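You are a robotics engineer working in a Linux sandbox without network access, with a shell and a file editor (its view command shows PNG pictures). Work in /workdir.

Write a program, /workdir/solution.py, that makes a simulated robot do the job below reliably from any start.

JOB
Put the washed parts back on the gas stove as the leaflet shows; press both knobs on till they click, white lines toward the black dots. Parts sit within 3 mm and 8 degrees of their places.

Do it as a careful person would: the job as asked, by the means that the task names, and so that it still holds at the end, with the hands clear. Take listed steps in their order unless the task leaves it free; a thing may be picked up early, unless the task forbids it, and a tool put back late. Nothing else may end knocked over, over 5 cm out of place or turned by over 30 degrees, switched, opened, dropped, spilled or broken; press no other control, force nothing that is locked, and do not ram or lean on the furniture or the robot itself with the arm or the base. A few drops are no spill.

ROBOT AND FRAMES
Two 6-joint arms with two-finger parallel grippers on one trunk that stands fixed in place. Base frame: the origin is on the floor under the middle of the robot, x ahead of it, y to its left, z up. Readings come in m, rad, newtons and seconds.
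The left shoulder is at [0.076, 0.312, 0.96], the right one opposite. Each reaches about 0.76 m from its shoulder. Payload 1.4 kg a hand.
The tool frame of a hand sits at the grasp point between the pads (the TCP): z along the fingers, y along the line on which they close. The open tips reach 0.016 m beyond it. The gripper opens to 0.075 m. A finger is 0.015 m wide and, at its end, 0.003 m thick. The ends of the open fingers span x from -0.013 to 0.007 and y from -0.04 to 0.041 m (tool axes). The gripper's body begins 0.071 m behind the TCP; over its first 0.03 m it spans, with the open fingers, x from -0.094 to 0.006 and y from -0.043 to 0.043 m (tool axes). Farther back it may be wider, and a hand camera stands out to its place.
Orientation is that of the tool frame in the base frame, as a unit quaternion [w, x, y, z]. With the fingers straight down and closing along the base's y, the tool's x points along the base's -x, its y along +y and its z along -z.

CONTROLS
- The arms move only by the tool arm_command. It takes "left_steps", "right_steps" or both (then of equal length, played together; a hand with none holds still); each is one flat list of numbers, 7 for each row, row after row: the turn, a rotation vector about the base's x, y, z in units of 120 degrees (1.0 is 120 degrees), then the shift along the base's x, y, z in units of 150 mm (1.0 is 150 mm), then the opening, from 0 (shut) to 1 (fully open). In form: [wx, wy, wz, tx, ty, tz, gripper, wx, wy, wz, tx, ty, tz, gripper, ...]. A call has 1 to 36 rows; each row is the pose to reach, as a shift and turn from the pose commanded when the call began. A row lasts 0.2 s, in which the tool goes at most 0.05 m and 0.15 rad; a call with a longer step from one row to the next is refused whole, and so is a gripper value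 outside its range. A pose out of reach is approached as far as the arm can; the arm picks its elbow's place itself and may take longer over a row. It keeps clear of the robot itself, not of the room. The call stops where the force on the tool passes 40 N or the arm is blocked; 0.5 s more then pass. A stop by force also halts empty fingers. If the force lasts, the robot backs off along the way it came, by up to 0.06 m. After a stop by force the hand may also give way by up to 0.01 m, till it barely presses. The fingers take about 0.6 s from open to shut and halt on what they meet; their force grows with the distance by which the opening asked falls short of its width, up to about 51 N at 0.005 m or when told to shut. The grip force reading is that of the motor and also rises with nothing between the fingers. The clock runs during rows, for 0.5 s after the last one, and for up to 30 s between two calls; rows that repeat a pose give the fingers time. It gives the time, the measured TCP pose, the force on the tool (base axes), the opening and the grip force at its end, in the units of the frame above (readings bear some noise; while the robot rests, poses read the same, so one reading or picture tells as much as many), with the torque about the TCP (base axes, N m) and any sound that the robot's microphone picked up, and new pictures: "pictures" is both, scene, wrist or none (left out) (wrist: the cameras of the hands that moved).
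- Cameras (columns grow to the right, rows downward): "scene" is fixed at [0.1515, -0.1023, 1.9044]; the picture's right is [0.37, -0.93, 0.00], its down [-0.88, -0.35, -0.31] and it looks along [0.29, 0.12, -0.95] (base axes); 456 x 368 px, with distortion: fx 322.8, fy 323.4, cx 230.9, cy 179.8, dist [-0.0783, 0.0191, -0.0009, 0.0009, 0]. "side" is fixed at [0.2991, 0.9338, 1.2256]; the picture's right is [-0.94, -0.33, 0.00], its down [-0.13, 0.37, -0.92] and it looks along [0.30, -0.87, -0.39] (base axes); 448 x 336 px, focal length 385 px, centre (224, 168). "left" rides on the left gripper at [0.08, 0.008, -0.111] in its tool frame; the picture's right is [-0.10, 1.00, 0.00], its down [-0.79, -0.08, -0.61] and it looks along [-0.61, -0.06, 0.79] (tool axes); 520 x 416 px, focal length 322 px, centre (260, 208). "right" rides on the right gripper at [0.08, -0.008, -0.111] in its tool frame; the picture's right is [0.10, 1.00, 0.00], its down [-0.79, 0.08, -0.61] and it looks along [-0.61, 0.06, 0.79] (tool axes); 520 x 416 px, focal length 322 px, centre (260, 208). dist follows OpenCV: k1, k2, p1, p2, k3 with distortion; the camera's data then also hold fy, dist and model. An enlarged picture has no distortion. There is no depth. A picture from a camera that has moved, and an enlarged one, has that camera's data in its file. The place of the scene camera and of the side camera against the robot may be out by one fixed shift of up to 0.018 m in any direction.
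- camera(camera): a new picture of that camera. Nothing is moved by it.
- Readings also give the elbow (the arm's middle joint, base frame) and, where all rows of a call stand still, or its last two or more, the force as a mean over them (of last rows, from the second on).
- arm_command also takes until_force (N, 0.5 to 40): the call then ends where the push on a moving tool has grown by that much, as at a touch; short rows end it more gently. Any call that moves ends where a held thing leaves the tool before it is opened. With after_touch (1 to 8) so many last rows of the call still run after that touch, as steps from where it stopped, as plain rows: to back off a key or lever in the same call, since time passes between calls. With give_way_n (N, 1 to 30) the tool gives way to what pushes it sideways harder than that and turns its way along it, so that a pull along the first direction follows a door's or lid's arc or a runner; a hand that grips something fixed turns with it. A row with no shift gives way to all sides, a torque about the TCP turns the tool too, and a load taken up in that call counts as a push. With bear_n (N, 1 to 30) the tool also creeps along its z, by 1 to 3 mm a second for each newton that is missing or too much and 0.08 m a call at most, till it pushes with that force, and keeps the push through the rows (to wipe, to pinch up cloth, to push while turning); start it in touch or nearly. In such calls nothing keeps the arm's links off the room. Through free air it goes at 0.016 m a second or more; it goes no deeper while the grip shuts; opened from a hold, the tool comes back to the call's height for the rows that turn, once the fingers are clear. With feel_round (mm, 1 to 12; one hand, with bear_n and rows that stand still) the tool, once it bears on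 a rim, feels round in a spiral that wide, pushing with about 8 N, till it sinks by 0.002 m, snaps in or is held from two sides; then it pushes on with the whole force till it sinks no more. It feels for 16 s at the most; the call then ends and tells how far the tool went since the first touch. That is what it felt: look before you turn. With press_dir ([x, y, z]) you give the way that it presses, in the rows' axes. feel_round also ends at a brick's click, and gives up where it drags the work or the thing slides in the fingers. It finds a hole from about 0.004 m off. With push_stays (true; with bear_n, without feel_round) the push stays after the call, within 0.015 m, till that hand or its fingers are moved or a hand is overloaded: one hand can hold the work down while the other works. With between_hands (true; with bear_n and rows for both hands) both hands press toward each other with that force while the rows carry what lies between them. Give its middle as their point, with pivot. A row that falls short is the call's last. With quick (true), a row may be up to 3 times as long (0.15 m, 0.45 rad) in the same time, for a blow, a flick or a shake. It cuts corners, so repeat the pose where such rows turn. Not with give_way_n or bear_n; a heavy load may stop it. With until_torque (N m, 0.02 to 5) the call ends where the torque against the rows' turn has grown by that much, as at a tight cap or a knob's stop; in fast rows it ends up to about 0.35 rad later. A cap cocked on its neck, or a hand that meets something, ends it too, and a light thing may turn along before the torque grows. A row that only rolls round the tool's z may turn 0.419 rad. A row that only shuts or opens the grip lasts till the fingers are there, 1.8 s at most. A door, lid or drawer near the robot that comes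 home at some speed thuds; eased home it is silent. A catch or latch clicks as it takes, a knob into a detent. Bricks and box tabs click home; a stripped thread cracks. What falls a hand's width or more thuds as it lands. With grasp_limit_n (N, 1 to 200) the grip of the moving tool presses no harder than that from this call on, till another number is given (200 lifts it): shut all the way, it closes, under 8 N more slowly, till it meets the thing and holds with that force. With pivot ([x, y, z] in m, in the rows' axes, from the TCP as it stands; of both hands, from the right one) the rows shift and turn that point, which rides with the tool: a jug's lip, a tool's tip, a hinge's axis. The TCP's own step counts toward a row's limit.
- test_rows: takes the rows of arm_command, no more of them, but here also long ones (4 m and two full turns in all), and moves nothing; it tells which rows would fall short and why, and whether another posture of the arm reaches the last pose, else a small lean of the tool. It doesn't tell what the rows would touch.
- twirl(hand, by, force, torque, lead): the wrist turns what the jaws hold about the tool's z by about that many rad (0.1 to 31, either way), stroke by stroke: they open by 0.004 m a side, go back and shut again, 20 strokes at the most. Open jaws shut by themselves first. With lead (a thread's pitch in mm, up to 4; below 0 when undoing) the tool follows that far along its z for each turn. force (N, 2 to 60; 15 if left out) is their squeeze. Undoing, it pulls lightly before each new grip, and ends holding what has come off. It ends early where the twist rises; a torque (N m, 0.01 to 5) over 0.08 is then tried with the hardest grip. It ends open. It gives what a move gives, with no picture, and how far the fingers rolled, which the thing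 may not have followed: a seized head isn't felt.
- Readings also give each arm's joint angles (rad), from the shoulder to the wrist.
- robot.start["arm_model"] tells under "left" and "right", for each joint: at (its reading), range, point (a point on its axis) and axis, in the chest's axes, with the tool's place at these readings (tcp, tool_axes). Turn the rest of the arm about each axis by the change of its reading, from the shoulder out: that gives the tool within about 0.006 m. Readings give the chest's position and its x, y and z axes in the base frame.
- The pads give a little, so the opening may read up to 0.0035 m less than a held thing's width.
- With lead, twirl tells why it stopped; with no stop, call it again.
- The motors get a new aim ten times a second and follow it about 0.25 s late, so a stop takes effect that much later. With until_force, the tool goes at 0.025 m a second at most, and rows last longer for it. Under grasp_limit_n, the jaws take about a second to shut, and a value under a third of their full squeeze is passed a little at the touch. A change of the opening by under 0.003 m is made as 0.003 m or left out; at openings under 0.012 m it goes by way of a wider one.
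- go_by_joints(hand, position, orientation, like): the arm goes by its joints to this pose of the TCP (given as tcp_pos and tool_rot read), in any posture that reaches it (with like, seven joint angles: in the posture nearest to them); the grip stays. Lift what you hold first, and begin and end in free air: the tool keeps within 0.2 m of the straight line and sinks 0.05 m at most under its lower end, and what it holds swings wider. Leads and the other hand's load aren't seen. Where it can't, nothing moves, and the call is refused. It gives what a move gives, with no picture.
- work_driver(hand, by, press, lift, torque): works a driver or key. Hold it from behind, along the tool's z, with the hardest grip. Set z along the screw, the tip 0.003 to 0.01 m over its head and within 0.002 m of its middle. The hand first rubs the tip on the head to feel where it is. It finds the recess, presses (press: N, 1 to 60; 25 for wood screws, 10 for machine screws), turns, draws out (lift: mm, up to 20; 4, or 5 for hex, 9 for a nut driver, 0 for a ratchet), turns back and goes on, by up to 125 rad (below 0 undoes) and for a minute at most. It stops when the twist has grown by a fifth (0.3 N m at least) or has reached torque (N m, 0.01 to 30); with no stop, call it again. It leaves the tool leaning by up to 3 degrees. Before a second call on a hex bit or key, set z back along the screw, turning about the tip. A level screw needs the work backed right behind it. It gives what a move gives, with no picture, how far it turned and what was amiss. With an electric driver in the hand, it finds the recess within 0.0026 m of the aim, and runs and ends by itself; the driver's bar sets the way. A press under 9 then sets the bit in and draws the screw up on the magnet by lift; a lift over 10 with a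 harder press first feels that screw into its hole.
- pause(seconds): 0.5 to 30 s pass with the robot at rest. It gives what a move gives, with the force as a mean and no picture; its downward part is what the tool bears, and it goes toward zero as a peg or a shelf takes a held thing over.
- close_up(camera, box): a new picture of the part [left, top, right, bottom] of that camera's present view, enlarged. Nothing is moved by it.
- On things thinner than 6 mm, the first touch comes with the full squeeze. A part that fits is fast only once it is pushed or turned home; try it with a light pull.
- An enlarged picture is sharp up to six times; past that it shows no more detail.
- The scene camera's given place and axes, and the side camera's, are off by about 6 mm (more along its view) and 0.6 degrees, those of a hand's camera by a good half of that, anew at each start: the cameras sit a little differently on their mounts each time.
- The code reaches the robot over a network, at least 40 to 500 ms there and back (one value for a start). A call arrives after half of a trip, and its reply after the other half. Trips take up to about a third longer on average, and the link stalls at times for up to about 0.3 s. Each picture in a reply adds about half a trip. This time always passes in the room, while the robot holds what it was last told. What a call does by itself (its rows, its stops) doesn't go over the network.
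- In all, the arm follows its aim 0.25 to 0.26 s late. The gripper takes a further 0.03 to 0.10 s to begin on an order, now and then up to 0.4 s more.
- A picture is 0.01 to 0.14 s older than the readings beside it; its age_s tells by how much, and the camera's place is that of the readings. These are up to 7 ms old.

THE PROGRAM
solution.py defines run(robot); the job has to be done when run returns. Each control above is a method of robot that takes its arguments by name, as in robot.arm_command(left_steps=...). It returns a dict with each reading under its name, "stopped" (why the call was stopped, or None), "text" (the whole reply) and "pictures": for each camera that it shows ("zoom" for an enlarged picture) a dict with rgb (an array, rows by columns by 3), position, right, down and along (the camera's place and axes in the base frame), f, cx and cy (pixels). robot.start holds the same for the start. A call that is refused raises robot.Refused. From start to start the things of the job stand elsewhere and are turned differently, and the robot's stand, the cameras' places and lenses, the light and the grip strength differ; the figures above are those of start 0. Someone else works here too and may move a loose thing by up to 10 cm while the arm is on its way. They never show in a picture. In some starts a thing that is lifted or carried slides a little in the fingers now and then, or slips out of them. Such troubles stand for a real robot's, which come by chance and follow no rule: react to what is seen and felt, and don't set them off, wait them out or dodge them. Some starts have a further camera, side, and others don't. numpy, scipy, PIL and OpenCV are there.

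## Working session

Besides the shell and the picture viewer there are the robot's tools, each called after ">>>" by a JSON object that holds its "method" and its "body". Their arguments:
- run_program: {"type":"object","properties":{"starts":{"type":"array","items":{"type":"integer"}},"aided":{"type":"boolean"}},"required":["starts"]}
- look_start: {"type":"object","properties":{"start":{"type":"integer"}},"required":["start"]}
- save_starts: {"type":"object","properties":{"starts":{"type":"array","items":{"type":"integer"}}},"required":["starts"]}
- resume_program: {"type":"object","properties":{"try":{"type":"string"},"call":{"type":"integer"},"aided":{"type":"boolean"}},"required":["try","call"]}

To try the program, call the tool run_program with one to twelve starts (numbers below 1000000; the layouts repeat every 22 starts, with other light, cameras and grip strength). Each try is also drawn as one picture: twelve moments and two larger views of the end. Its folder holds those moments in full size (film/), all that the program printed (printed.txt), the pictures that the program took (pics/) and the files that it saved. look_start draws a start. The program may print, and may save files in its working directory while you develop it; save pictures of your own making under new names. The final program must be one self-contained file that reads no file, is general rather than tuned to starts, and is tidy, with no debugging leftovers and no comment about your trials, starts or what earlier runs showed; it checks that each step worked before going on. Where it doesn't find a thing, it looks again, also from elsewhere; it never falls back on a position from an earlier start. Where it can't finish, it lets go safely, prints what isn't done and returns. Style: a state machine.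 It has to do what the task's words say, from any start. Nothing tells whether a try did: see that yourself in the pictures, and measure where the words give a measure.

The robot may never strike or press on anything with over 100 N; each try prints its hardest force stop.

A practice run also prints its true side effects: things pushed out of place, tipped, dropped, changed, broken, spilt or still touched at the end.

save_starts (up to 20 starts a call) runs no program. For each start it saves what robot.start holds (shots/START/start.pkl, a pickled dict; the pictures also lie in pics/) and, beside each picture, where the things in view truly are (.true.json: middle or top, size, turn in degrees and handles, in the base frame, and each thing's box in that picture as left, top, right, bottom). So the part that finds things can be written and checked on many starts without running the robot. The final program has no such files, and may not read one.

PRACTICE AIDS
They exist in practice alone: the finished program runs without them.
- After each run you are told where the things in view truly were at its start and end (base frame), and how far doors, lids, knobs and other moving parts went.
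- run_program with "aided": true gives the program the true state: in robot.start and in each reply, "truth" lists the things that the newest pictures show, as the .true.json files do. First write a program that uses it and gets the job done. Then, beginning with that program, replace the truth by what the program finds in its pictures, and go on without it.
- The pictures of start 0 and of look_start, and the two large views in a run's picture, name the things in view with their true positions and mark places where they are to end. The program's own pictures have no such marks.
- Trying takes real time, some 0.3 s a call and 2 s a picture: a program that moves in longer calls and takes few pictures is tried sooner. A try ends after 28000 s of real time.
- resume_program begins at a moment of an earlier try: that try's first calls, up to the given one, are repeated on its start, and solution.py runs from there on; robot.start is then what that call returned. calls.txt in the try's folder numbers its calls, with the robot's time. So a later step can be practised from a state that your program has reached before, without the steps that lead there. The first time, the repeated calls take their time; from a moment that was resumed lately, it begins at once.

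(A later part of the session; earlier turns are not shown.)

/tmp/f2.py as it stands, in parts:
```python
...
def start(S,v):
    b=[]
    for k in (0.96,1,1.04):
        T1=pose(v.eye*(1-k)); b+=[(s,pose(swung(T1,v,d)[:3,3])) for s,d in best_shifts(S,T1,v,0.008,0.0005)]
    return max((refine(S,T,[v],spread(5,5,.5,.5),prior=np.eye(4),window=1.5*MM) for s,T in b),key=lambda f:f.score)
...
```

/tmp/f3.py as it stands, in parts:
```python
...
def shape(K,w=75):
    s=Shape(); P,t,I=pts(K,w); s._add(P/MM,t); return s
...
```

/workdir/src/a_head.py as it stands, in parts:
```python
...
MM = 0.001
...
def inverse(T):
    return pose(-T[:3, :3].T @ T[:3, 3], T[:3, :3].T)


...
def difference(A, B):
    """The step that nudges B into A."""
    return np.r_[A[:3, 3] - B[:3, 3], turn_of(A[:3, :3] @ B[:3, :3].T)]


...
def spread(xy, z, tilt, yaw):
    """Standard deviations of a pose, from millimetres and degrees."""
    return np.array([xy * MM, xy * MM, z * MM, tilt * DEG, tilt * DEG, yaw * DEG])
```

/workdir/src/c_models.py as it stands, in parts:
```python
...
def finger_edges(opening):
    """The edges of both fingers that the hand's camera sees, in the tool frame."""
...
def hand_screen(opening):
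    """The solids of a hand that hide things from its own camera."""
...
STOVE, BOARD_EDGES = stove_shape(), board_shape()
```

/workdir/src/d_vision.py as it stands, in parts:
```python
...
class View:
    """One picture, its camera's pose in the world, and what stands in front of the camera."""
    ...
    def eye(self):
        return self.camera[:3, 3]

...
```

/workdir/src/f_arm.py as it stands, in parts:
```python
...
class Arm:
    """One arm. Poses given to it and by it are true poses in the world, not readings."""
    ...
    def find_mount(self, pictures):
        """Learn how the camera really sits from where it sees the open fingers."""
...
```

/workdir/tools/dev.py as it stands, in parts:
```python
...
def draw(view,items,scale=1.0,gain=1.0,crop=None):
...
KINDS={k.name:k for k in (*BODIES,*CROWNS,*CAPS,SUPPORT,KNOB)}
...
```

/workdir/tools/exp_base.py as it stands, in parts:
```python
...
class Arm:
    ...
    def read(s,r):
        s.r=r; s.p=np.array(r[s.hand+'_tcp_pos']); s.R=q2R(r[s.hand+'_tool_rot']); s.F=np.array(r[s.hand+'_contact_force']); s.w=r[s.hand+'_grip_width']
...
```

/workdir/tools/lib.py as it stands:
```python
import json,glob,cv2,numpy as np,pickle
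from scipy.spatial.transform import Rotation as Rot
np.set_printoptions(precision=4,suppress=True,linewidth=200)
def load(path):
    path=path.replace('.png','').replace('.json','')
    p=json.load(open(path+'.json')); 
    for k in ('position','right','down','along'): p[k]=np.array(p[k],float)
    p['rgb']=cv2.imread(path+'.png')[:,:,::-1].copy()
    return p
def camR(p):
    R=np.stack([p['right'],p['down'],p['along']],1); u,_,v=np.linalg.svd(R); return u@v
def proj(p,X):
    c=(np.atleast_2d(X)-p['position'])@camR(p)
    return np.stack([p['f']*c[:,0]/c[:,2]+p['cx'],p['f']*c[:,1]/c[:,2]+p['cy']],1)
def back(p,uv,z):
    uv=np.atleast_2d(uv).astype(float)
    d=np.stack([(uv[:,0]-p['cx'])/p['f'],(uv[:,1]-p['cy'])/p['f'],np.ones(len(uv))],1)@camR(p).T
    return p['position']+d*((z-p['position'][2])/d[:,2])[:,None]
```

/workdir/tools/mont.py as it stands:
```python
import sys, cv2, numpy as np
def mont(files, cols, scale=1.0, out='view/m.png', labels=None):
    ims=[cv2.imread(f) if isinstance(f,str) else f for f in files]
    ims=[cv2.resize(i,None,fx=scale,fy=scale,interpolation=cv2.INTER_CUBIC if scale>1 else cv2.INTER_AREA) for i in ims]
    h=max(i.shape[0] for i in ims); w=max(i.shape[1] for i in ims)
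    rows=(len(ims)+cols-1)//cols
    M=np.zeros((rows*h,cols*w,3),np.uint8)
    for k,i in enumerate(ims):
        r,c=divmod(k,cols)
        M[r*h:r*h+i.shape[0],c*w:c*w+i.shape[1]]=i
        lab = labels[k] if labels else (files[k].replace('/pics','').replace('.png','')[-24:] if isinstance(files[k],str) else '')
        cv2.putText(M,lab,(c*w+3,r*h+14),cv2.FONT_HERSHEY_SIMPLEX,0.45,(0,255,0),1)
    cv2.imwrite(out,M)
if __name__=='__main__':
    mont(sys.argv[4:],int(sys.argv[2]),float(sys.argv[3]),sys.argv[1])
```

>>> {"method": "run_program", "body": {"starts": [0,4]}}

```text
start 0: the program ran to its end; ended at 450 s after 187 calls; force stops 1, the hardest at 40 N; side effects: none; picture: runs/012_start0/film.png
truly, at the start (base frame, m): large burner body middle [0.519, 0.428, 0.759], turned -44.0 degrees; large burner crown middle [0.43, -0.464, 0.76], turned 14.0 degrees; large burner cap middle [0.453, 0.25, 0.759], turned -91.0 degrees; pan support middle [0.727, 0.363, 0.775], turned 138.0 degrees; small burner body middle [0.552, -0.339, 0.771], turned 0.0 degrees; small burner crown middle [0.408, 0.148, 0.748], turned 69.0 degrees; small burner cap middle [0.543, -0.462, 0.759], turned -91.0 degrees; pan support middle [0.721, -0.421, 0.775], turned -72.0 degrees; gas knob middle [0.559, 0.298, 0.764], turned 149.0 degrees; gas knob middle [0.538, -0.529, 0.752], turned 161.0 degrees; stove parts board middle [0.58, -0.385, 0.75], turned -90.0 degrees
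truly, at the end (base frame, m): large burner body middle [0.612, 0.043, 0.808], turned -91.0 degrees; large burner crown middle [0.446, -0.417, 0.76], turned 14.0 degrees; large burner cap middle [0.453, 0.25, 0.759], turned -91.0 degrees; pan support middle [0.727, 0.363, 0.775], turned 138.0 degrees; small burner body middle [0.613, -0.142, 0.808], turned -90.0 degrees; small burner crown middle [0.408, 0.148, 0.748], turned 69.0 degrees; small burner cap middle [0.543, -0.462, 0.759], turned -92.0 degrees; pan support middle [0.721, -0.421, 0.775], turned -72.0 degrees; gas knob middle [0.559, 0.298, 0.764], turned 149.0 degrees; gas knob middle [0.538, -0.529, 0.752], turned 161.0 degrees; gas stove middle [0.6, -0.05, 0.784], turned -90.0 degrees; stove leaflet middle [0.884, -0.094, 0.873], turned -93.0 degrees; burner parts board middle [0.569, 0.298, 0.75], turned -91.0 degrees; stove parts board middle [0.58, -0.385, 0.75], turned -90.0 degrees
5 1.4 -7.1]
  #145 found large burner crown of the left burner s0.89 m217 [-190.0 -416.7 -75.6 0.9 -0.7 6.7]
  #145 found gas knob of the right burner s0.65 m91 [-83.5 -481.3 -83.0 -0.4 -1.0 -105.0]
#145 choose
== large burner crown of the left burner right t332
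#145 look
  #147 look s0.42 m31 [1.6 0.6 18.7 -21.0 -27.7 -3.6] tilt35
#147 survey
  #159 found pan support of the left burner s0.64 m598 [106.2 411.1 -61.7 -1.7 5.1 48.3]
  #159 found gas knob of the left burner s0.59 m92 [-53.4 355.1 -72.5 -1.3 1.0 -124.0]
  #159 found large burner cap of the left burner s0.85 m113 [-161.5 307.1 -60.6 26.7 -20.0 -1.4]
  #159 found small burner crown of the right burner s0.89 m177 [-207.9 203.5 -83.1 -0.9 -0.7 -1.6]
  #159 found pan support of the right burner s0.73 m851 [96.1 -370.0 -68.8 3.0 3.2 17.8]
  #159 found small burner cap of the right burner s0.82 m89 [-79.8 -412.0 -57.9 1.3 1.0 2.0]
  #159 found large burner crown of the left burner s0.89 m219 [-190.3 -416.2 -74.2 1.1 -0.6 5.1]
  #159 found gas knob of the right burner s0.65 m92 [-83.6 -481.3 -82.9 -0.6 -1.0 -105.3]
#159 choose
== large burner crown of the left burner right t373
#159 look
  #161 look s0.80 m177 [-1.7 3.2 17.0 -1.7 0.4 -11.4] tilt1
#161 approach g0 lean50 w74.7 F[-5 2 0]
  #163 approach s0.63 m99 [2.4 -3.2 0.2 0.1 -0.2 0.0] tilt1
#163 grasp
#169 carry g0 lean50 w56.9 F[0 1 -4]
  #170 in hand s0.80 m95 [-0.3 -0.5 -0.2 0.3 -0.1 -0.0] tilt0
  ! 171 arm_command stopped in row 5 (right hand): the held thing left the tool; the commanded pose is now the measured one []
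#171 align g0 lean50 w0.0 F[1 0 -1]
  #172 in hand s0.20 m-17 [3.5 -12.6 -2.5 -1.1 -3.1 0.4] tilt6
  #172 stove s0.30 m91 [1.4 9.4 0.5 -0.2 -0.4 0.1]
  #172 wide
#172 insert
  ! 173 arm_command stopped in row 23 (right hand): the force on the tool passed its limit at 40 N (the readings are from after the stop); the commanded pose is now the measured one []
  #178 down 7 [2.4 1.9 14.0 0.3 -0.5 0.0] lag[1.8 3.5 -2.0] F[-10 -6 -0]
  #179 down 2 [-0.9 -0.6 -0.1 0.0 0.1 -0.1] lag[2.7 4.1 0.4] F[-3 -2 1]
  #180 down 0 [0.4 -0.0 -0.2 0.1 0.0 0.0] lag[2.3 4.1 0.6] F[-13 -6 2]
  #181 down -2 [0.6 0.1 -1.6 0.1 0.1 -0.1] lag[1.6 4.0 0.3] F[-6 -4 1]
  #182 down -2 [0.1 1.5 -2.0 0.3 -0.5 0.0] lag[1.5 2.5 0.3] F[9 4 0]
#182 release
  #183 in hand s0.37 m13 [0.9 -4.2 0.4 -2.1 -1.3 -0.0] tilt3
#186 check
  #187 stove s0.59 m218 [0.4 -1.3 -0.4 0.2 -0.0 -0.0]
  #187 placed s0.26 m2 [2.5 -1.7 -3.3 -4.8 -0.1 0.0] tilt5
wall 1180 waited 814 cpu 367

start 4: the program ran to its end; ended at 246 s after 98 calls; force stops 0; side effects: none; picture: runs/012_start4/film.png
truly, at the start (base frame, m): large burner body middle [0.52, 0.355, 0.759], turned -98.0 degrees; large burner crown middle [0.41, -0.326, 0.756], turned -93.0 degrees; large burner cap middle [0.458, 0.189, 0.759], turned 112.0 degrees; pan support middle [0.714, 0.266, 0.775], turned -46.0 degrees; small burner body middle [0.552, -0.388, 0.771], turned 0.0 degrees; small burner crown middle [0.415, 0.376, 0.748], turned 0.0 degrees; small burner cap middle [0.654, -0.357, 0.759], turned -141.0 degrees; pan support middle [0.675, -0.499, 0.775], turned -176.0 degrees; gas knob middle [0.534, 0.165, 0.764], turned -19.0 degrees; gas knob middle [0.443, -0.407, 0.764], turned 116.0 degrees; stove parts board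 middle [0.58, -0.435, 0.75], turned -90.0 degrees
truly, at the end (base frame, m): large burner body middle [0.612, -0.008, 0.808], turned -90.0 degrees; large burner crown middle [0.41, -0.326, 0.756], turned -92.0 degrees; large burner cap middle [0.458, 0.189, 0.759], turned 112.0 degrees; pan support middle [0.714, 0.266, 0.775], turned -46.0 degrees; small burner body middle [0.55, -0.388, 0.771], turned -9.0 degrees; small burner crown middle [0.415, 0.376, 0.748], turned 0.0 degrees; small burner cap middle [0.654, -0.357, 0.759], turned -141.0 degrees; pan support middle [0.675, -0.499, 0.775], turned -176.0 degrees; gas knob middle [0.534, 0.165, 0.764], turned -19.0 degrees; gas knob middle [0.443, -0.407, 0.764], turned 116.0 degrees
8 0.7 -0.6] tilt1
#48 check
  #49 stove s0.63 m507 [0.1 -0.4 0.5 -0.1 -0.1 -0.1]
  #49 placed s0.52 m82 [0.5 -0.0 0.1 0.4 0.1 -0.4] tilt0
#49 choose
== small burner body of the right burner right t123
#50 look
  #52 look s0.24 m-12 [7.7 7.8 9.0 5.2 45.0 81.3] tilt23
#52 survey
  #62 found small burner crown of the right burner s0.73 m136 [-201.7 482.0 -86.7 -0.8 0.2 2.1]
  #62 found pan support of the left burner s0.66 m580 [92.1 363.6 -67.6 -2.2 5.1 43.6]
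  #62 found large burner cap of the left burner s0.94 m123 [-158.1 294.8 -69.7 18.3 -11.7 12.1]
  #62 found gas knob of the left burner s0.65 m104 [-84.4 267.3 -67.8 -1.1 1.9 70.0]
  #62 found large burner crown of the left burner s0.81 m181 [-215.5 -226.7 -57.6 -13.7 6.0 -5.0]
  #62 found small burner cap of the right burner s0.81 m90 [31.0 -256.3 -49.1 10.0 3.2 10.0]
  #62 found small burner body of the right burner s0.72 m157 [-55.7 -290.5 -77.9 -22.3 -0.4 85.4]
  #62 found gas knob of the right burner s0.68 m89 [-180.0 -305.1 -49.8 4.1 -1.4 -153.5]
  #62 found pan support of the right burner s0.76 m878 [53.1 -397.7 -62.8 4.5 0.1 4.2]
#62 choose
== small burner body of the right burner right t136
#62 look
  #64 look s0.72 m179 [-12.7 12.7 39.9 13.8 14.5 4.0] tilt0
#64 approach g0 lean35 w75.0 F[-9 2 0]
  #66 approach s0.61 m111 [1.1 -2.7 0.6 0.8 0.0 -0.2] tilt1
#66 grasp
#74 choose
== small burner body of the right burner right t193
#74 look
  #76 look s0.69 m175 [-0.6 3.3 0.0 -1.1 0.0 -3.2] tilt1
#76 approach g0 lean35 w75.0 F[8 -1 1]
  #78 approach s0.61 m111 [0.2 -2.7 -1.0 1.0 0.0 -0.0] tilt0
#78 grasp
#84 choose
== small burner body of the right burner right t215
#84 look
  #86 look s0.70 m177 [-1.5 2.8 1.2 -1.0 0.0 -2.5] tilt1
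#86 approach g0 lean35 w74.9 F[7 -2 -0]
  #88 approach s0.60 m109 [0.8 -2.3 -0.9 1.1 -0.1 0.0] tilt1
#88 grasp
#96 choose
#96 finish
Not done: the small burner body of the right burner is not in its place.
Not done: the large burner crown of the left burner is not in its place.
Not done: the small burner crown of the right burner is not in its place.
Not done: the large burner cap of the left burner is not in its place.
Not done: the small burner cap of the right burner is not in its place.
Not done: the pan support of the left burner is not in its place.
Not done: the pan support of the right burner is not in its place.
Not done: the gas knob of the left burner is not in its place.
Not done: the gas knob of the right burner is not in its place.
wall 610 waited 432 cpu 179
```

```bash
cd /workdir && rm -f view/m.png; grep -v found runs/012_start0/printed.txt | head -90; cat > tools/shots.py <<'E'
exec(open('/workdir/tools/dev.py').read())
def shotview(s):
    v=View.__new__(View); v.rgb=cv2.imdecode(s['jpg'],1); v.focal=s['focal']; v.centre=s['centre']; v.camera=s['camera']; v.reported=s['reported']
    v.size=np.array(v.rgb.shape[1::-1]); v._slopes={}; v._fields={}; v.screens=[(hand_screen(round(s['width'])),s['tool'],1.5*MM)]; return v
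def shots(run): return pickle.load(open(f'/workdir/runs/{run}/log.pkl','rb'))['shots']
if __name__=='__main__':
    ims=[];labs=[]
    run=sys.argv[1]; lo,hi=int(sys.argv[2]),int(sys.argv[3]); sc=float(sys.argv[4]) if len(sys.argv)>4 else 0.6
    for s in shots(run):
        if lo<=s['n']<=hi:
            v=shotview(s); items=[(KINDS[s['kind']].shape,s['pose'])] if s['pose'] is not None and s['kind'] else [(STOVE,s['stove'])]
            ims.append(draw(v,items,sc,1.3)); labs.append(f"{s['n']} {s['what']}")
    mont(ims,min(len(ims),int(1900/(520*sc))),labels=labs)
E
python tools/shots.py 012_start0 0 135 0.6
```

```text
#0 wake
#0 survey
#13 calibrate
  #14 stove s0.75 m662 [7.7 -18.2 -23.3 -2.0 2.8 0.2]
  #15 stove s0.72 m432 [-2.0 1.5 1.7 -0.0 -0.0 0.0]
  #16 stove s0.77 m583 [2.2 -1.1 0.6 0.0 -0.3 -0.3]
  #18 stove s0.73 m620 [6.9 6.2 -30.0 2.7 4.4 2.5]
  #19 stove s0.68 m401 [0.4 1.3 -0.8 0.4 0.4 0.1]
  #20 stove s0.74 m551 [3.6 2.0 3.0 -0.1 -0.3 0.7]
#20 choose
== large burner body of the left burner left t69
#20 look
  #22 look s0.69 m205 [-1.4 -9.9 -1.0 -1.2 0.6 -0.4] tilt1
#22 approach g0 lean45 w75.0 F[-4 -2 0]
  #24 approach s0.59 m124 [1.0 -0.7 -0.8 0.2 0.2 0.5] tilt1
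#24 grasp
#29 carry g0 lean45 w23.8 F[-1 0 -3]
  #30 in hand s0.60 m92 [-0.1 1.1 -0.1 -1.3 -1.1 0.6] tilt1
#31 align g0 lean45 w23.8 F[-11 5 -2]
  #32 in hand s0.64 m110 [0.4 -0.2 0.0 0.2 0.1 -0.3] tilt1
  #32 stove s0.69 m416 [0.6 -1.2 -1.6 -0.3 0.2 0.4]
  #32 wide
#32 insert
  #38 down 22 [-1.4 -0.3 21.1 -0.1 0.2 0.1] lag[2.9 0.2 1.3] F[9 -4 -0]
  #39 down 17 [0.3 0.2 19.7 -0.2 0.2 0.2] lag[2.6 -0.0 -1.5] F[-12 5 1]
  #40 down 12 [3.9 -1.2 14.7 -0.4 -0.8 -0.0] lag[-1.4 1.3 -4.0] F[-0 -1 1]
  #41 down 7 [3.4 -1.3 9.6 -0.4 -0.9 -0.3] lag[-5.0 2.8 -6.4] F[1 -2 3]
  #42 down 2 [2.6 -2.3 7.2 -0.3 -0.9 -0.3] lag[-7.8 5.1 -11.4] F[-1 0 6]
#42 release
  #43 in hand s0.53 m68 [-0.7 0.2 -0.3 2.7 4.6 -0.8] tilt4
#46 check
  #47 stove s0.71 m535 [-1.3 -1.6 0.2 -0.0 -0.2 0.1]
  #47 placed s0.53 m98 [2.3 -1.4 -0.7 0.3 -0.2 -2.1] tilt0
#47 choose
== small burner body of the right burner right t111
#48 look
  #50 look s0.23 m1 [8.9 14.4 14.7 -7.7 49.1 90.2] tilt23
#50 survey
#62 choose
== small burner body of the right burner right t124
#62 look
  #64 look s0.31 m-16 [-11.0 26.0 -5.9 20.5 71.5 41.4] tilt52
#64 survey
#76 choose
== small burner body of the right burner right t168
#76 look
  #78 look s0.19 m-35 [20.2 14.1 0.8 -53.7 -4.0 93.8] tilt43
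#78 survey
#90 choose
== small burner body of the right burner right t212
#90 look
  #92 look s0.64 m132 [-3.3 4.2 19.6 1.9 -0.6 1.0] tilt58
#92 approach g0 lean35 w75.0 F[-10 0 0]
  #94 approach s0.66 m125 [3.7 -2.1 1.1 0.4 0.0 1.0] tilt57
#94 grasp
#99 carry g0 lean35 w23.7 F[4 0 -6]
  #100 in hand s0.58 m83 [0.0 0.9 -0.2 0.1 -0.9 -0.1] tilt58
#101 align g0 lean34 w23.7 F[-1 -0 1]
  #102 in hand s0.66 m108 [0.1 -0.5 -1.0 0.6 0.2 0.2] tilt1
  #102 stove s0.72 m385 [0.4 1.0 -0.3 -0.0 0.1 -0.1]
  #102 wide
#102 insert
  #105 down 22 [0.3 -0.4 23.8 0.0 -0.1 -0.3] lag[2.9 0.2 2.3] F[-10 -3 -0]
  #106 down 17 [0.5 0.4 20.3 0.1 -0.3 -0.2] lag[2.3 -0.2 -0.9] F[4 0 2]
  #107 down 12 [0.5 0.6 11.5 0.1 -0.1 0.2] lag[1.8 -0.8 -0.4] F[7 2 1]
  #108 down 7 [0.7 0.1 7.1 -0.0 -0.1 0.2] lag[1.1 -0.9 -0.5] F[1 0 2]
  #109 down 2 [0.5 -0.1 2.1 0.1 -0.3 0.2] lag[0.6 -0.8 -0.5] F[2 1 1]
  #110 down 0 [0.5 0.2 0.3 0.2 -0.1 -0.0] lag[0.0 -1.0 -0.8] F[-7 -2 -0]
  #111 down -2 [0.2 0.8 -0.9 0.0 -0.2 0.0] lag[-0.2 -1.8 -1.9] F[-0 1 2]
  #112 down -2 [1.0 0.9 -1.0 -0.2 0.0 -0.1] lag[-1.2 -2.6 -2.9] F[-8 -3 2]
#112 release
  #113 in hand s0.61 m80 [0.2 -0.3 0.1 0.2 -0.2 -0.1] tilt0
#116 check
  #117 stove s0.69 m469 [-1.5 1.6 1.1 0.1 0.0 0.4]
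  #117 placed s0.63 m104 [1.8 -0.1 -0.5 -0.0 -0.3 -0.5] tilt0
#117 choose
== large burner crown of the left burner right t282
#117 look
  #119 look s0.39 m24 [3.3 2.2 18.6 -21.8 -29.8 1.1] tilt37
#119 survey
#131 choose
== large burner crown of the left burner right t292
#131 look
  #133 look s0.41 m27 [1.5 0.6 20.0 -20.8 -29.8 -6.6] tilt37
#133 survey
#145 choose
== large burner crown of the left burner right t332
#145 look
  #147 look s0.42 m31 [1.6 0.6 18.7 -21.0 -27.7 -3.6] tilt35
#147 survey
```

View /workdir/view/m.png

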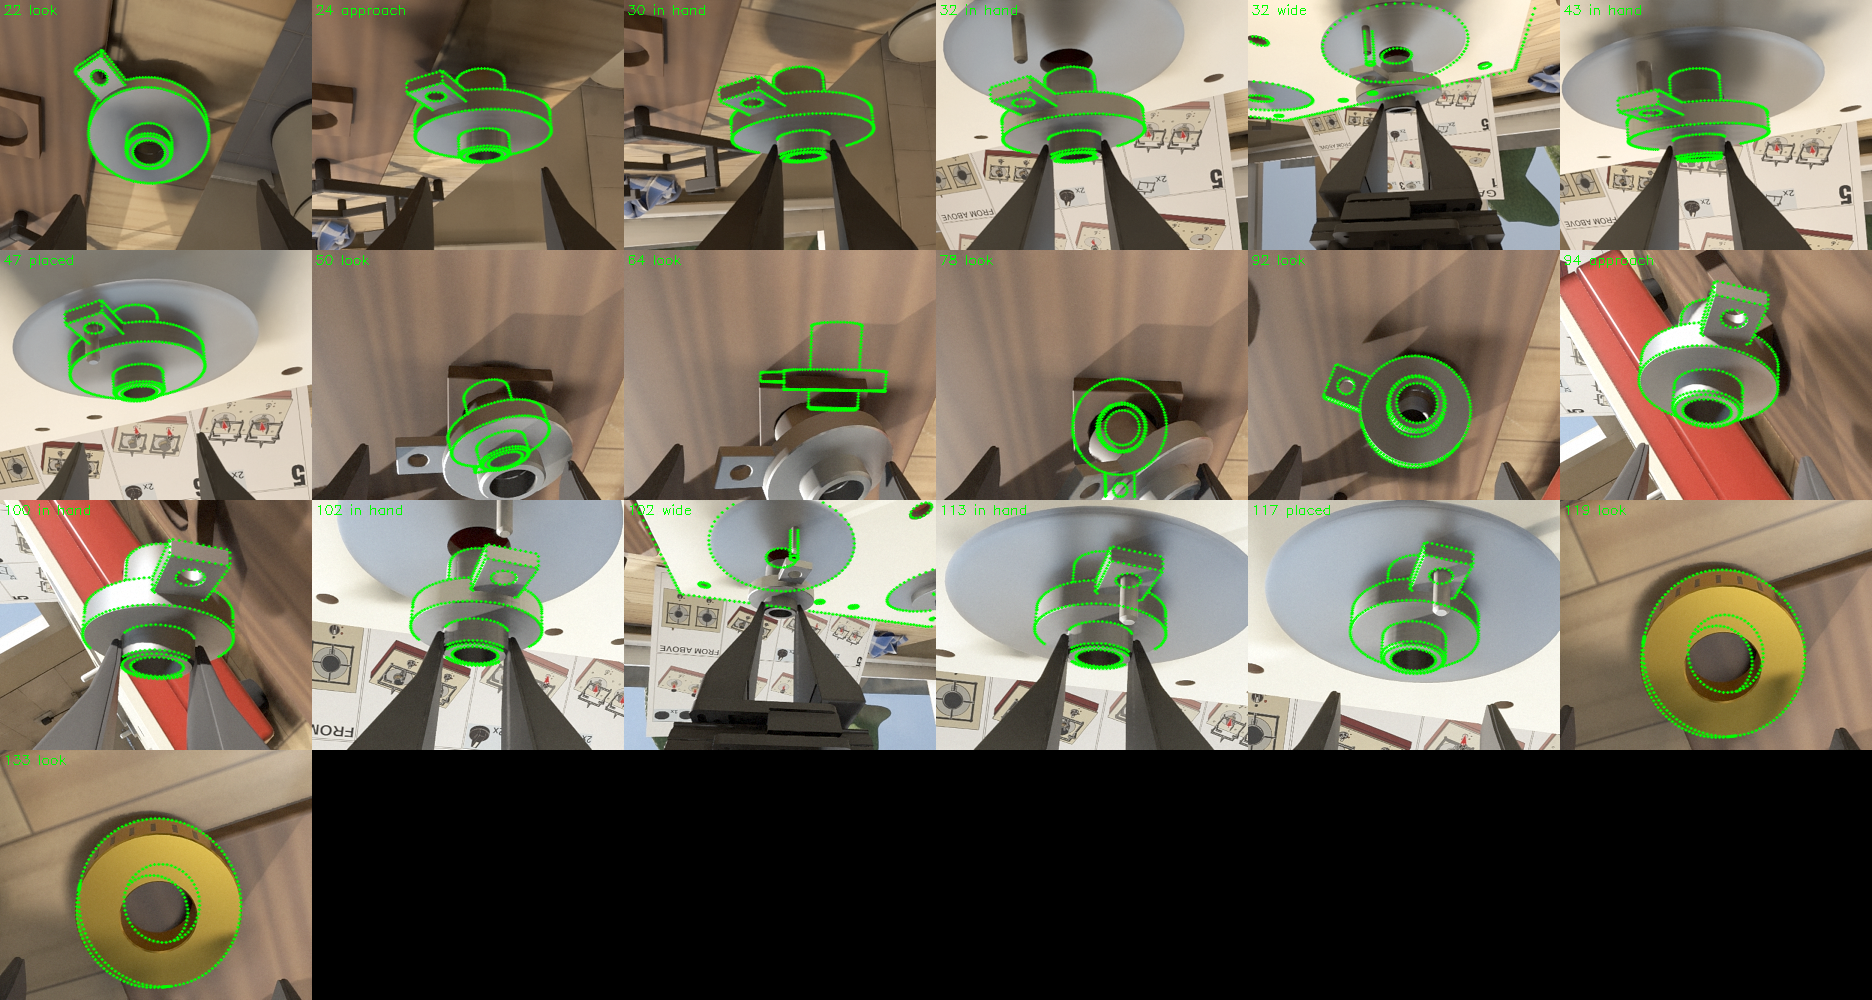

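```bash
cd /workdir && rm -f view/m.png; cat > tools/calls.py <<'E'
import pickle,sys,numpy as np
np.set_printoptions(precision=4,suppress=True,linewidth=200)
C=pickle.load(open(f'/workdir/runs/{sys.argv[1]}/calls.pkl','rb'))
for i in range(int(sys.argv[2]),min(int(sys.argv[3])+1,len(C)+1)):
    c=C[i-1]
    if not c or c['name'] in('close_up','camera'): continue
    r=c['reply']; h='left' if 'left_steps' in c['kw'] or c['kw'].get('hand')=='left' else 'right'
    rows=np.reshape(c['kw'].get(h+'_steps',[0]*7),(-1,7))
    print(i,h[0],f"t{r['t']}",len(rows),'d',(rows[-1,3:6]*150).round(1),'g%.0f'%(rows[-1,6]*75),'p',(np.array(r[h+'_tcp_pos'])*1000).round(1),'F',np.round(r[h+'_contact_force']),'M',r[h+'_moment'],'w%.1f'%(r[h+'_grip_width']*1000),'gf',r[h+'_gripper_force'],{k:v for k,v in c['kw'].items() if 'steps' not in k} or '',r['stopped'] or '',[l for l in r['text'].split('\n') if not l.startswith(('left','right','t:','chest','stopped'))] or '')
E
python tools/calls.py 012_start4 65 74; python tools/calls.py 012_start0 162 173;  python tools/calls.py 012_start0 31 46; grep -v found runs/012_start4/printed.txt | sed -n 10,36p; python tools/shots.py 012_start4 20 90 0.6
```

```text
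65 r t180.9 20 d [ -4.6 -13.9  18.1] g46 p [ 542.4 -403.7  826.9] F [ 2. -1. -2.] M [-0.03, 0.01, -0.03] w46.0 gf 0.1   
67 r t183.4 3 d [  5.7   9.2 -18.4] g46 p [ 547.4 -393.6  811.9] F [ 0. -0.  2.] M [-0.01, 0.04, 0.03] w46.0 gf 0.1   
68 r t184.6 2 d [ 2.1  4.8 -8.7] g46 p [ 549.9 -388.8  802.8] F [ 3. -2.  1.] M [-0.07, 0.02, 0.06] w46.0 gf 0.1   
69 r t185.5 1 d [ 0.4  2.2 -2.9] g46 p [ 549.6 -387.9  800.3] F [ 1. -1.  1.] M [-0.07, 0.09, 0.02] w46.0 gf 0.1   
70 r t186.4 1 d [ 0.7  1.3 -0.4] g46 p [ 551.1 -386.1  799. ] F [-8.  3.  1.] M [-0.04, -0.02, -0.01] w46.0 gf 0.2   
71 r t187.3 1 d [-0.8 -0.5  0.9] g46 p [ 547.8 -385.2  797.7] F [ 7. -2.  0.] M [-0.07, 0.08, 0.0] w46.0 gf 0.2   
72 r t189.1 4 d [0. 0. 0.] g0 p [ 551.1 -385.4  799.2] F [ 8. -3.  0.] M [-0.04, 0.09, -0.01] w36.1 gf 57.7   
73 r t191.2 4 d [0. 0. 0.] g46 p [ 551.8 -386.1  799.6] F [ 0. -0.  0.] M [-0.03, -0.01, 0.01] w46.0 gf 0.1   
74 r t192.8 4 d [-10.4 -28.7  41.9] g46 p [ 540.2 -413.1  838.1] F [ 1. -0. -2.] M [0.02, -0.05, -0.02] w46.0 gf 0.0   
162 r t414.4 19 d [-28.6 -14.4 -32.8] g75 p [ 401.4 -479.7  789.7] F [ 0. -0.  1.] M [0.01, 0.06, -0.01] w74.7 gf 0.1   
164 r t416.3 3 d [ 15.    8.4 -15. ] g75 p [ 416.7 -470.4  773. ] F [ 2. -3. -0.] M [-0.06, 0.07, 0.02] w74.7 gf 0.1   
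165 r t417.1 1 d [ 5.7  4.1 -3.9] g75 p [ 421.4 -468.3  769.8] F [-0. -1.  1.] M [-0.06, 0.08, 0.0] w74.7 gf 0.1   
166 r t417.9 1 d [ 3.2  4.  -3.3] g75 p [ 426.1 -462.3  766.7] F [-4.  2.  2.] M [-0.02, 0.03, 0.03] w74.7 gf 0.0   
167 r t418.8 1 d [-1.5 -2.  -0.2] g75 p [ 425.4 -463.9  766.8] F [-2.  2.  1.] M [0.06, -0.03, 0.06] w74.7 gf 0.0   
168 r t420.4 4 d [0. 0. 0.] g0 p [ 425.  -464.7  766.9] F [-0.  0.  2.] M [-0.06, 0.11, -0.07] w56.9 gf 51.1   
169 r t421.7 4 d [-0.  -0.5 21.1] g0 p [ 423.5 -464.4  785.7] F [ 0.  1. -4.] M [0.04, -0.06, 0.01] w56.9 gf 51.0   
171 r t424.2 24 d [193.  502.1  64.1] g0 p [ 467.7 -357.3  801.2] F [ 1.  0. -1.] M [0.01, 0.03, 0.02] w0.0 gf 39.2 {'pictures': 'wrist'} stopped in row 5 (right hand): the held thing left the tool; the commanded pose is now the measured one 
173 r t431.9 36 d [126.8 329.9  39.9] g0 p [ 544.9 -214.3  821.4] F [-0.  2.  0.] M [0.07, -0.02, 0.0] w0.0 gf 39.2  stopped in row 23 (right hand): the force on the tool passed its limit at 40 N (the readings are from after the stop); the commanded pose is now the measured one ['stops so far: 1, the hardest at 40 N']
31 l t90.5 17 d [  94.1 -377.6   50.7] g0 p [613.1  51.5 860.2] F [-11.   5.  -2.] M [0.0, -0.04, 0.05] w23.8 gf 50.8 {'pictures': 'wrist'}  
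33 l t92.0 1 d [ 4.1 -2.2 -3.5] g0 p [617.8  49.8 856.6] F [-10.   4.  -0.] M [0.05, -0.05, 0.02] w23.8 gf 50.8   
34 l t92.8 1 d [-0.7 -0.5 -2.9] g0 p [617.2  48.7 854.8] F [-2.  2. -0.] M [0.09, 0.03, -0.02] w23.8 gf 50.7   
35 l t93.6 1 d [-0.1  0.6 -1.1] g0 p [617.   49.7 852.9] F [ 0. -1.  2.] M [0.08, 0.09, -0.01] w23.8 gf 50.8   
36 l t94.4 1 d [ 0.1 -0.4  0.8] g0 p [618.   48.3 853.8] F [ 1. -0. -1.] M [0.01, -0.02, -0.05] w23.8 gf 51.0   
37 l t95.2 1 d [-0.9  1.  -0.1] g0 p [618.5  48.5 854.4] F [ 6. -4. -1.] M [0.01, -0.02, 0.02] w23.8 gf 51.0   
38 l t96.2 1 d [-1.4  0.8 -4.7] g0 p [615.7  49.  848.8] F [ 9. -4. -0.] M [0.01, 0.1, -0.02] w23.8 gf 51.2   
39 l t97.0 1 d [ 1.3  0.3 -4.1] g0 p [617.3  49.5 847.4] F [-12.   5.   1.] M [0.01, 0.06, 0.03] w23.8 gf 50.9   
40 l t97.8 1 d [-0.3 -0.2 -7.7] g0 p [621.   48.  842.2] F [-0. -1.  1.] M [0.02, 0.09, 0.08] w23.7 gf 50.8   
41 l t98.6 1 d [-4.1  1.3 -7.5] g0 p [620.5  47.9 837.1] F [ 1. -2.  3.] M [0.02, 0.04, 0.04] w23.7 gf 51.0   
42 l t99.4 1 d [-3.6  1.5 -7.4] g0 p [619.7  47.  834.7] F [-1.  0.  6.] M [-0.04, -0.03, 0.0] w23.7 gf 51.1   
44 l t101.1 2 d [ 7.8 -5.1 11.4] g0 p [620.3  46.3 835.7] F [-10.   4.   2.] M [-0.07, -0.24, -0.01] w23.7 gf 51.2   
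45 l t102.7 4 d [0. 0. 0.] g46 p [620.7  46.8 835.6] F [-8.  4.  1.] M [0.01, 0.01, 0.01] w45.8 gf 0.0   
46 l t104.1 4 d [-29.1  10.4  32.4] g46 p [591.6  56.9 864. ] F [10. -4. -1.] M [0.04, 0.05, -0.09] w45.8 gf 0.1 {'pictures': 'wrist'}  
#18 choose
== large burner body of the left burner left t72
#18 look
  #20 look s0.68 m182 [-0.8 -9.8 25.8 -1.1 -0.9 -0.3] tilt1
#20 approach g0 lean50 w75.0 F[-7 -0 0]
  #22 approach s0.65 m122 [0.8 2.1 1.0 -0.1 -0.5 -0.0] tilt1
#22 grasp
#27 carry g0 lean50 w24.1 F[-1 -0 -4]
  #28 in hand s0.59 m89 [0.8 -0.4 -0.8 -0.5 0.5 0.3] tilt1
#29 align g0 lean50 w24.1 F[-2 -0 1]
  #30 in hand s0.63 m115 [-0.3 -0.3 -0.1 -0.1 -0.0 -0.2] tilt1
  #30 stove s0.62 m435 [0.9 1.1 0.8 -0.1 -0.1 -0.1]
  #30 wide
#30 insert
  #37 down 22 [0.2 -0.2 23.3 -0.0 -0.0 -0.1] lag[2.6 -1.0 1.0] F[-8 4 -0]
  #38 down 17 [0.8 -0.2 18.6 -0.1 -0.2 -0.2] lag[1.8 -0.8 -0.6] F[0 -1 2]
  #39 down 12 [0.6 -0.4 11.4 -0.0 0.1 0.0] lag[1.3 -0.3 -0.0] F[-11 5 -1]
  #40 down 7 [0.3 -0.4 7.8 -0.3 -0.4 -0.0] lag[1.0 0.1 -0.8] F[2 -2 0]
  #41 down 2 [0.9 -0.2 2.1 -0.1 -0.0 -0.1] lag[0.1 0.3 -0.9] F[-6 3 1]
  #42 down 0 [0.4 -0.5 1.1 -0.2 -0.1 -0.0] lag[-0.4 0.8 -2.0] F[2 -1 1]
  #43 down -2 [-0.5 -1.9 -0.8 -0.2 -0.6 0.1] lag[-0.0 2.7 -3.2] F[-6 2 2]
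  #44 down -2 [1.5 0.0 -0.5 0.1 0.1 0.1] lag[-1.5 2.7 -4.6] F[-8 4 2]
#44 release
  #45 in hand s0.54 m93 [0.0 0.4 -0.1 0.8 0.7 -0.6] tilt1
#48 check
  #49 stove s0.63 m507 [0.1 -0.4 0.5 -0.1 -0.1 -0.1]
  #49 placed s0.52 m82 [0.5 -0.0 0.1 0.4 0.1 -0.4] tilt0
```

View /workdir/view/m.png

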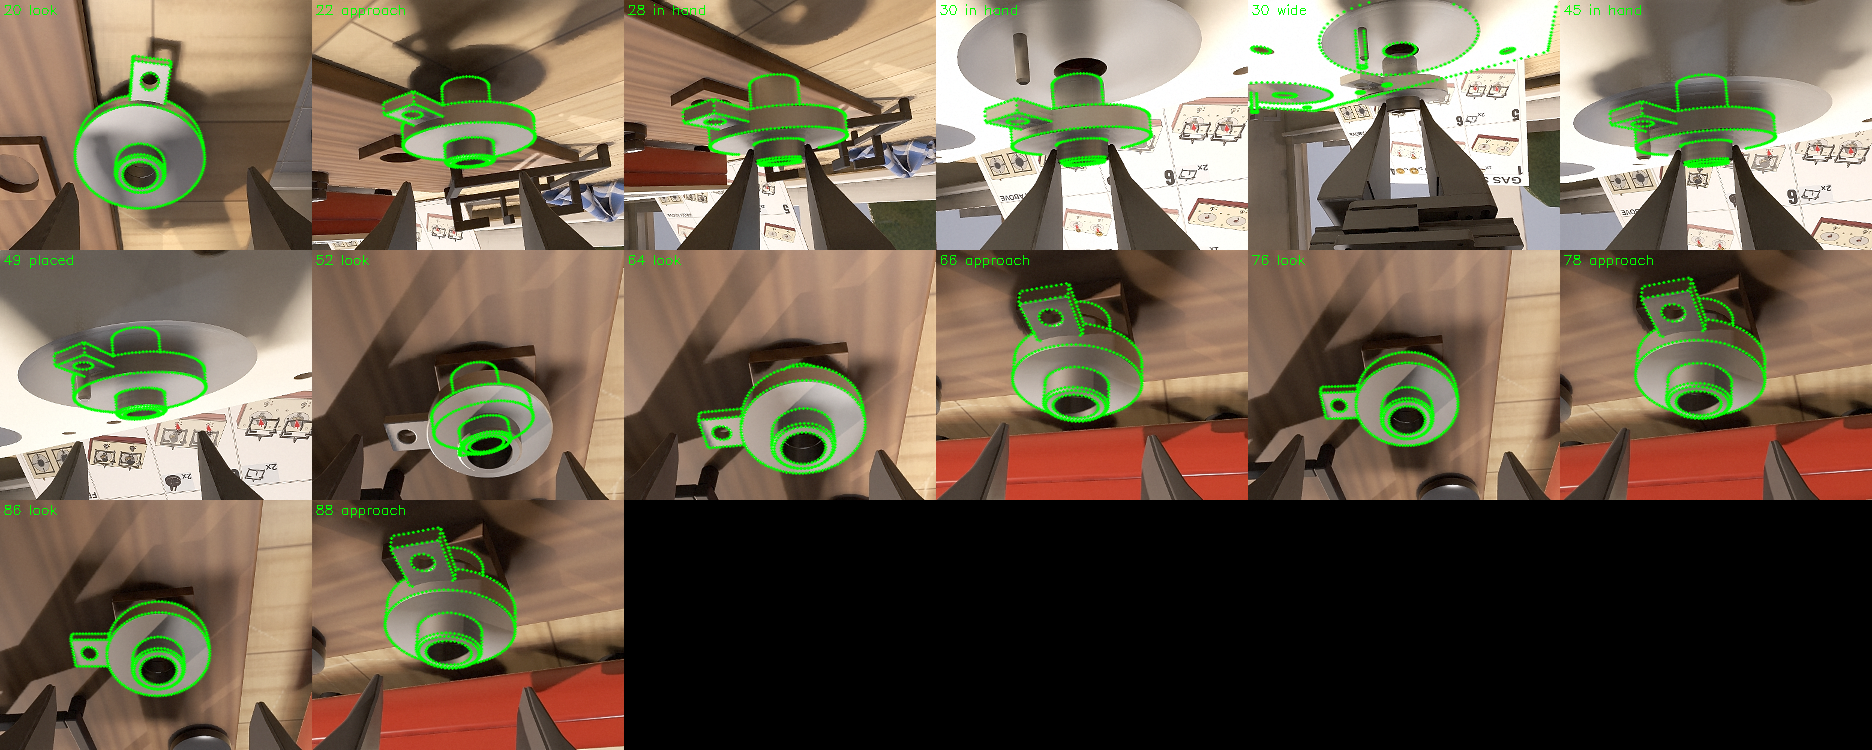

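```bash
cd /workdir && rm -f view/m.png; cat > /tmp/t9.py <<'E'
exec(open('/workdir/tools/dev.py').read())
class R: pass
M=[]
for s in range(0,40,2):
    r=R(); r.start=pickle.load(open(f'shots/{s}/start.pkl','rb'))
    for n in('left','right'):
        a=Arm(r,n); ok=a.find_mount([r.start['pictures'][n]]); M.append(np.r_[ok,difference(inverse(a.mount),np.eye(4))/spread(1,1,1,1)])
M=np.array(M); print(M[0::2].mean(0),M[1::2].mean(0),M.std(0),sep='\n')
S=shots('012_start0')
s=[x for x in S if x['n']==32][0]; v=shotview(s); v.screens=[]
ims=[draw(v,[(finger_edges(round(s['width'])),s['tool'])],1.8,1.8)]
s=[x for x in S if x['n']==94][0]; v=shotview(s); v.screens=[]
ims.append(draw(v,[(finger_edges(round(s['width'])),s['tool'])],1.8,1.8))
mont(ims,2)
E
sed -i "s#^exec(open('/workdir/tools/dev.py').read())#__name__='x'; exec(open('/workdir/tools/shots.py').read())#" /tmp/t9.py; python /tmp/t9.py; python - <<'E'
import json
for c in('left','right'): print(json.load(open(f'/workdir/start0/pics/000_{c}.json')))
E
```

```text
[ 1.     -0.1138 -1.1873  0.4323  0.0554 -0.0697  0.1541]
[ 1.     -0.8698  0.4689  0.1752 -0.0022 -0.1731 -0.1849]
[0.     2.6674 2.072  3.46   0.1853 0.2293 0.2514]
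{'position': [0.1735, 0.4775, 1.1257], 'right': [0.089, 0.996, 0.0086], 'down': [0.7876, -0.0756, 0.6115], 'along': [0.6097, -0.0477, -0.7912], 'f': 322.4, 'cx': 260.0, 'cy': 208.0, 'age_s': 0.051}
{'position': [0.1873, -0.4615, 1.1026], 'right': [-0.0922, 0.9957, -0.0122], 'down': [0.7884, 0.0804, 0.6098], 'along': [0.6082, 0.0466, -0.7924], 'f': 322.4, 'cx': 260.0, 'cy': 208.0, 'age_s': 0.052}
```

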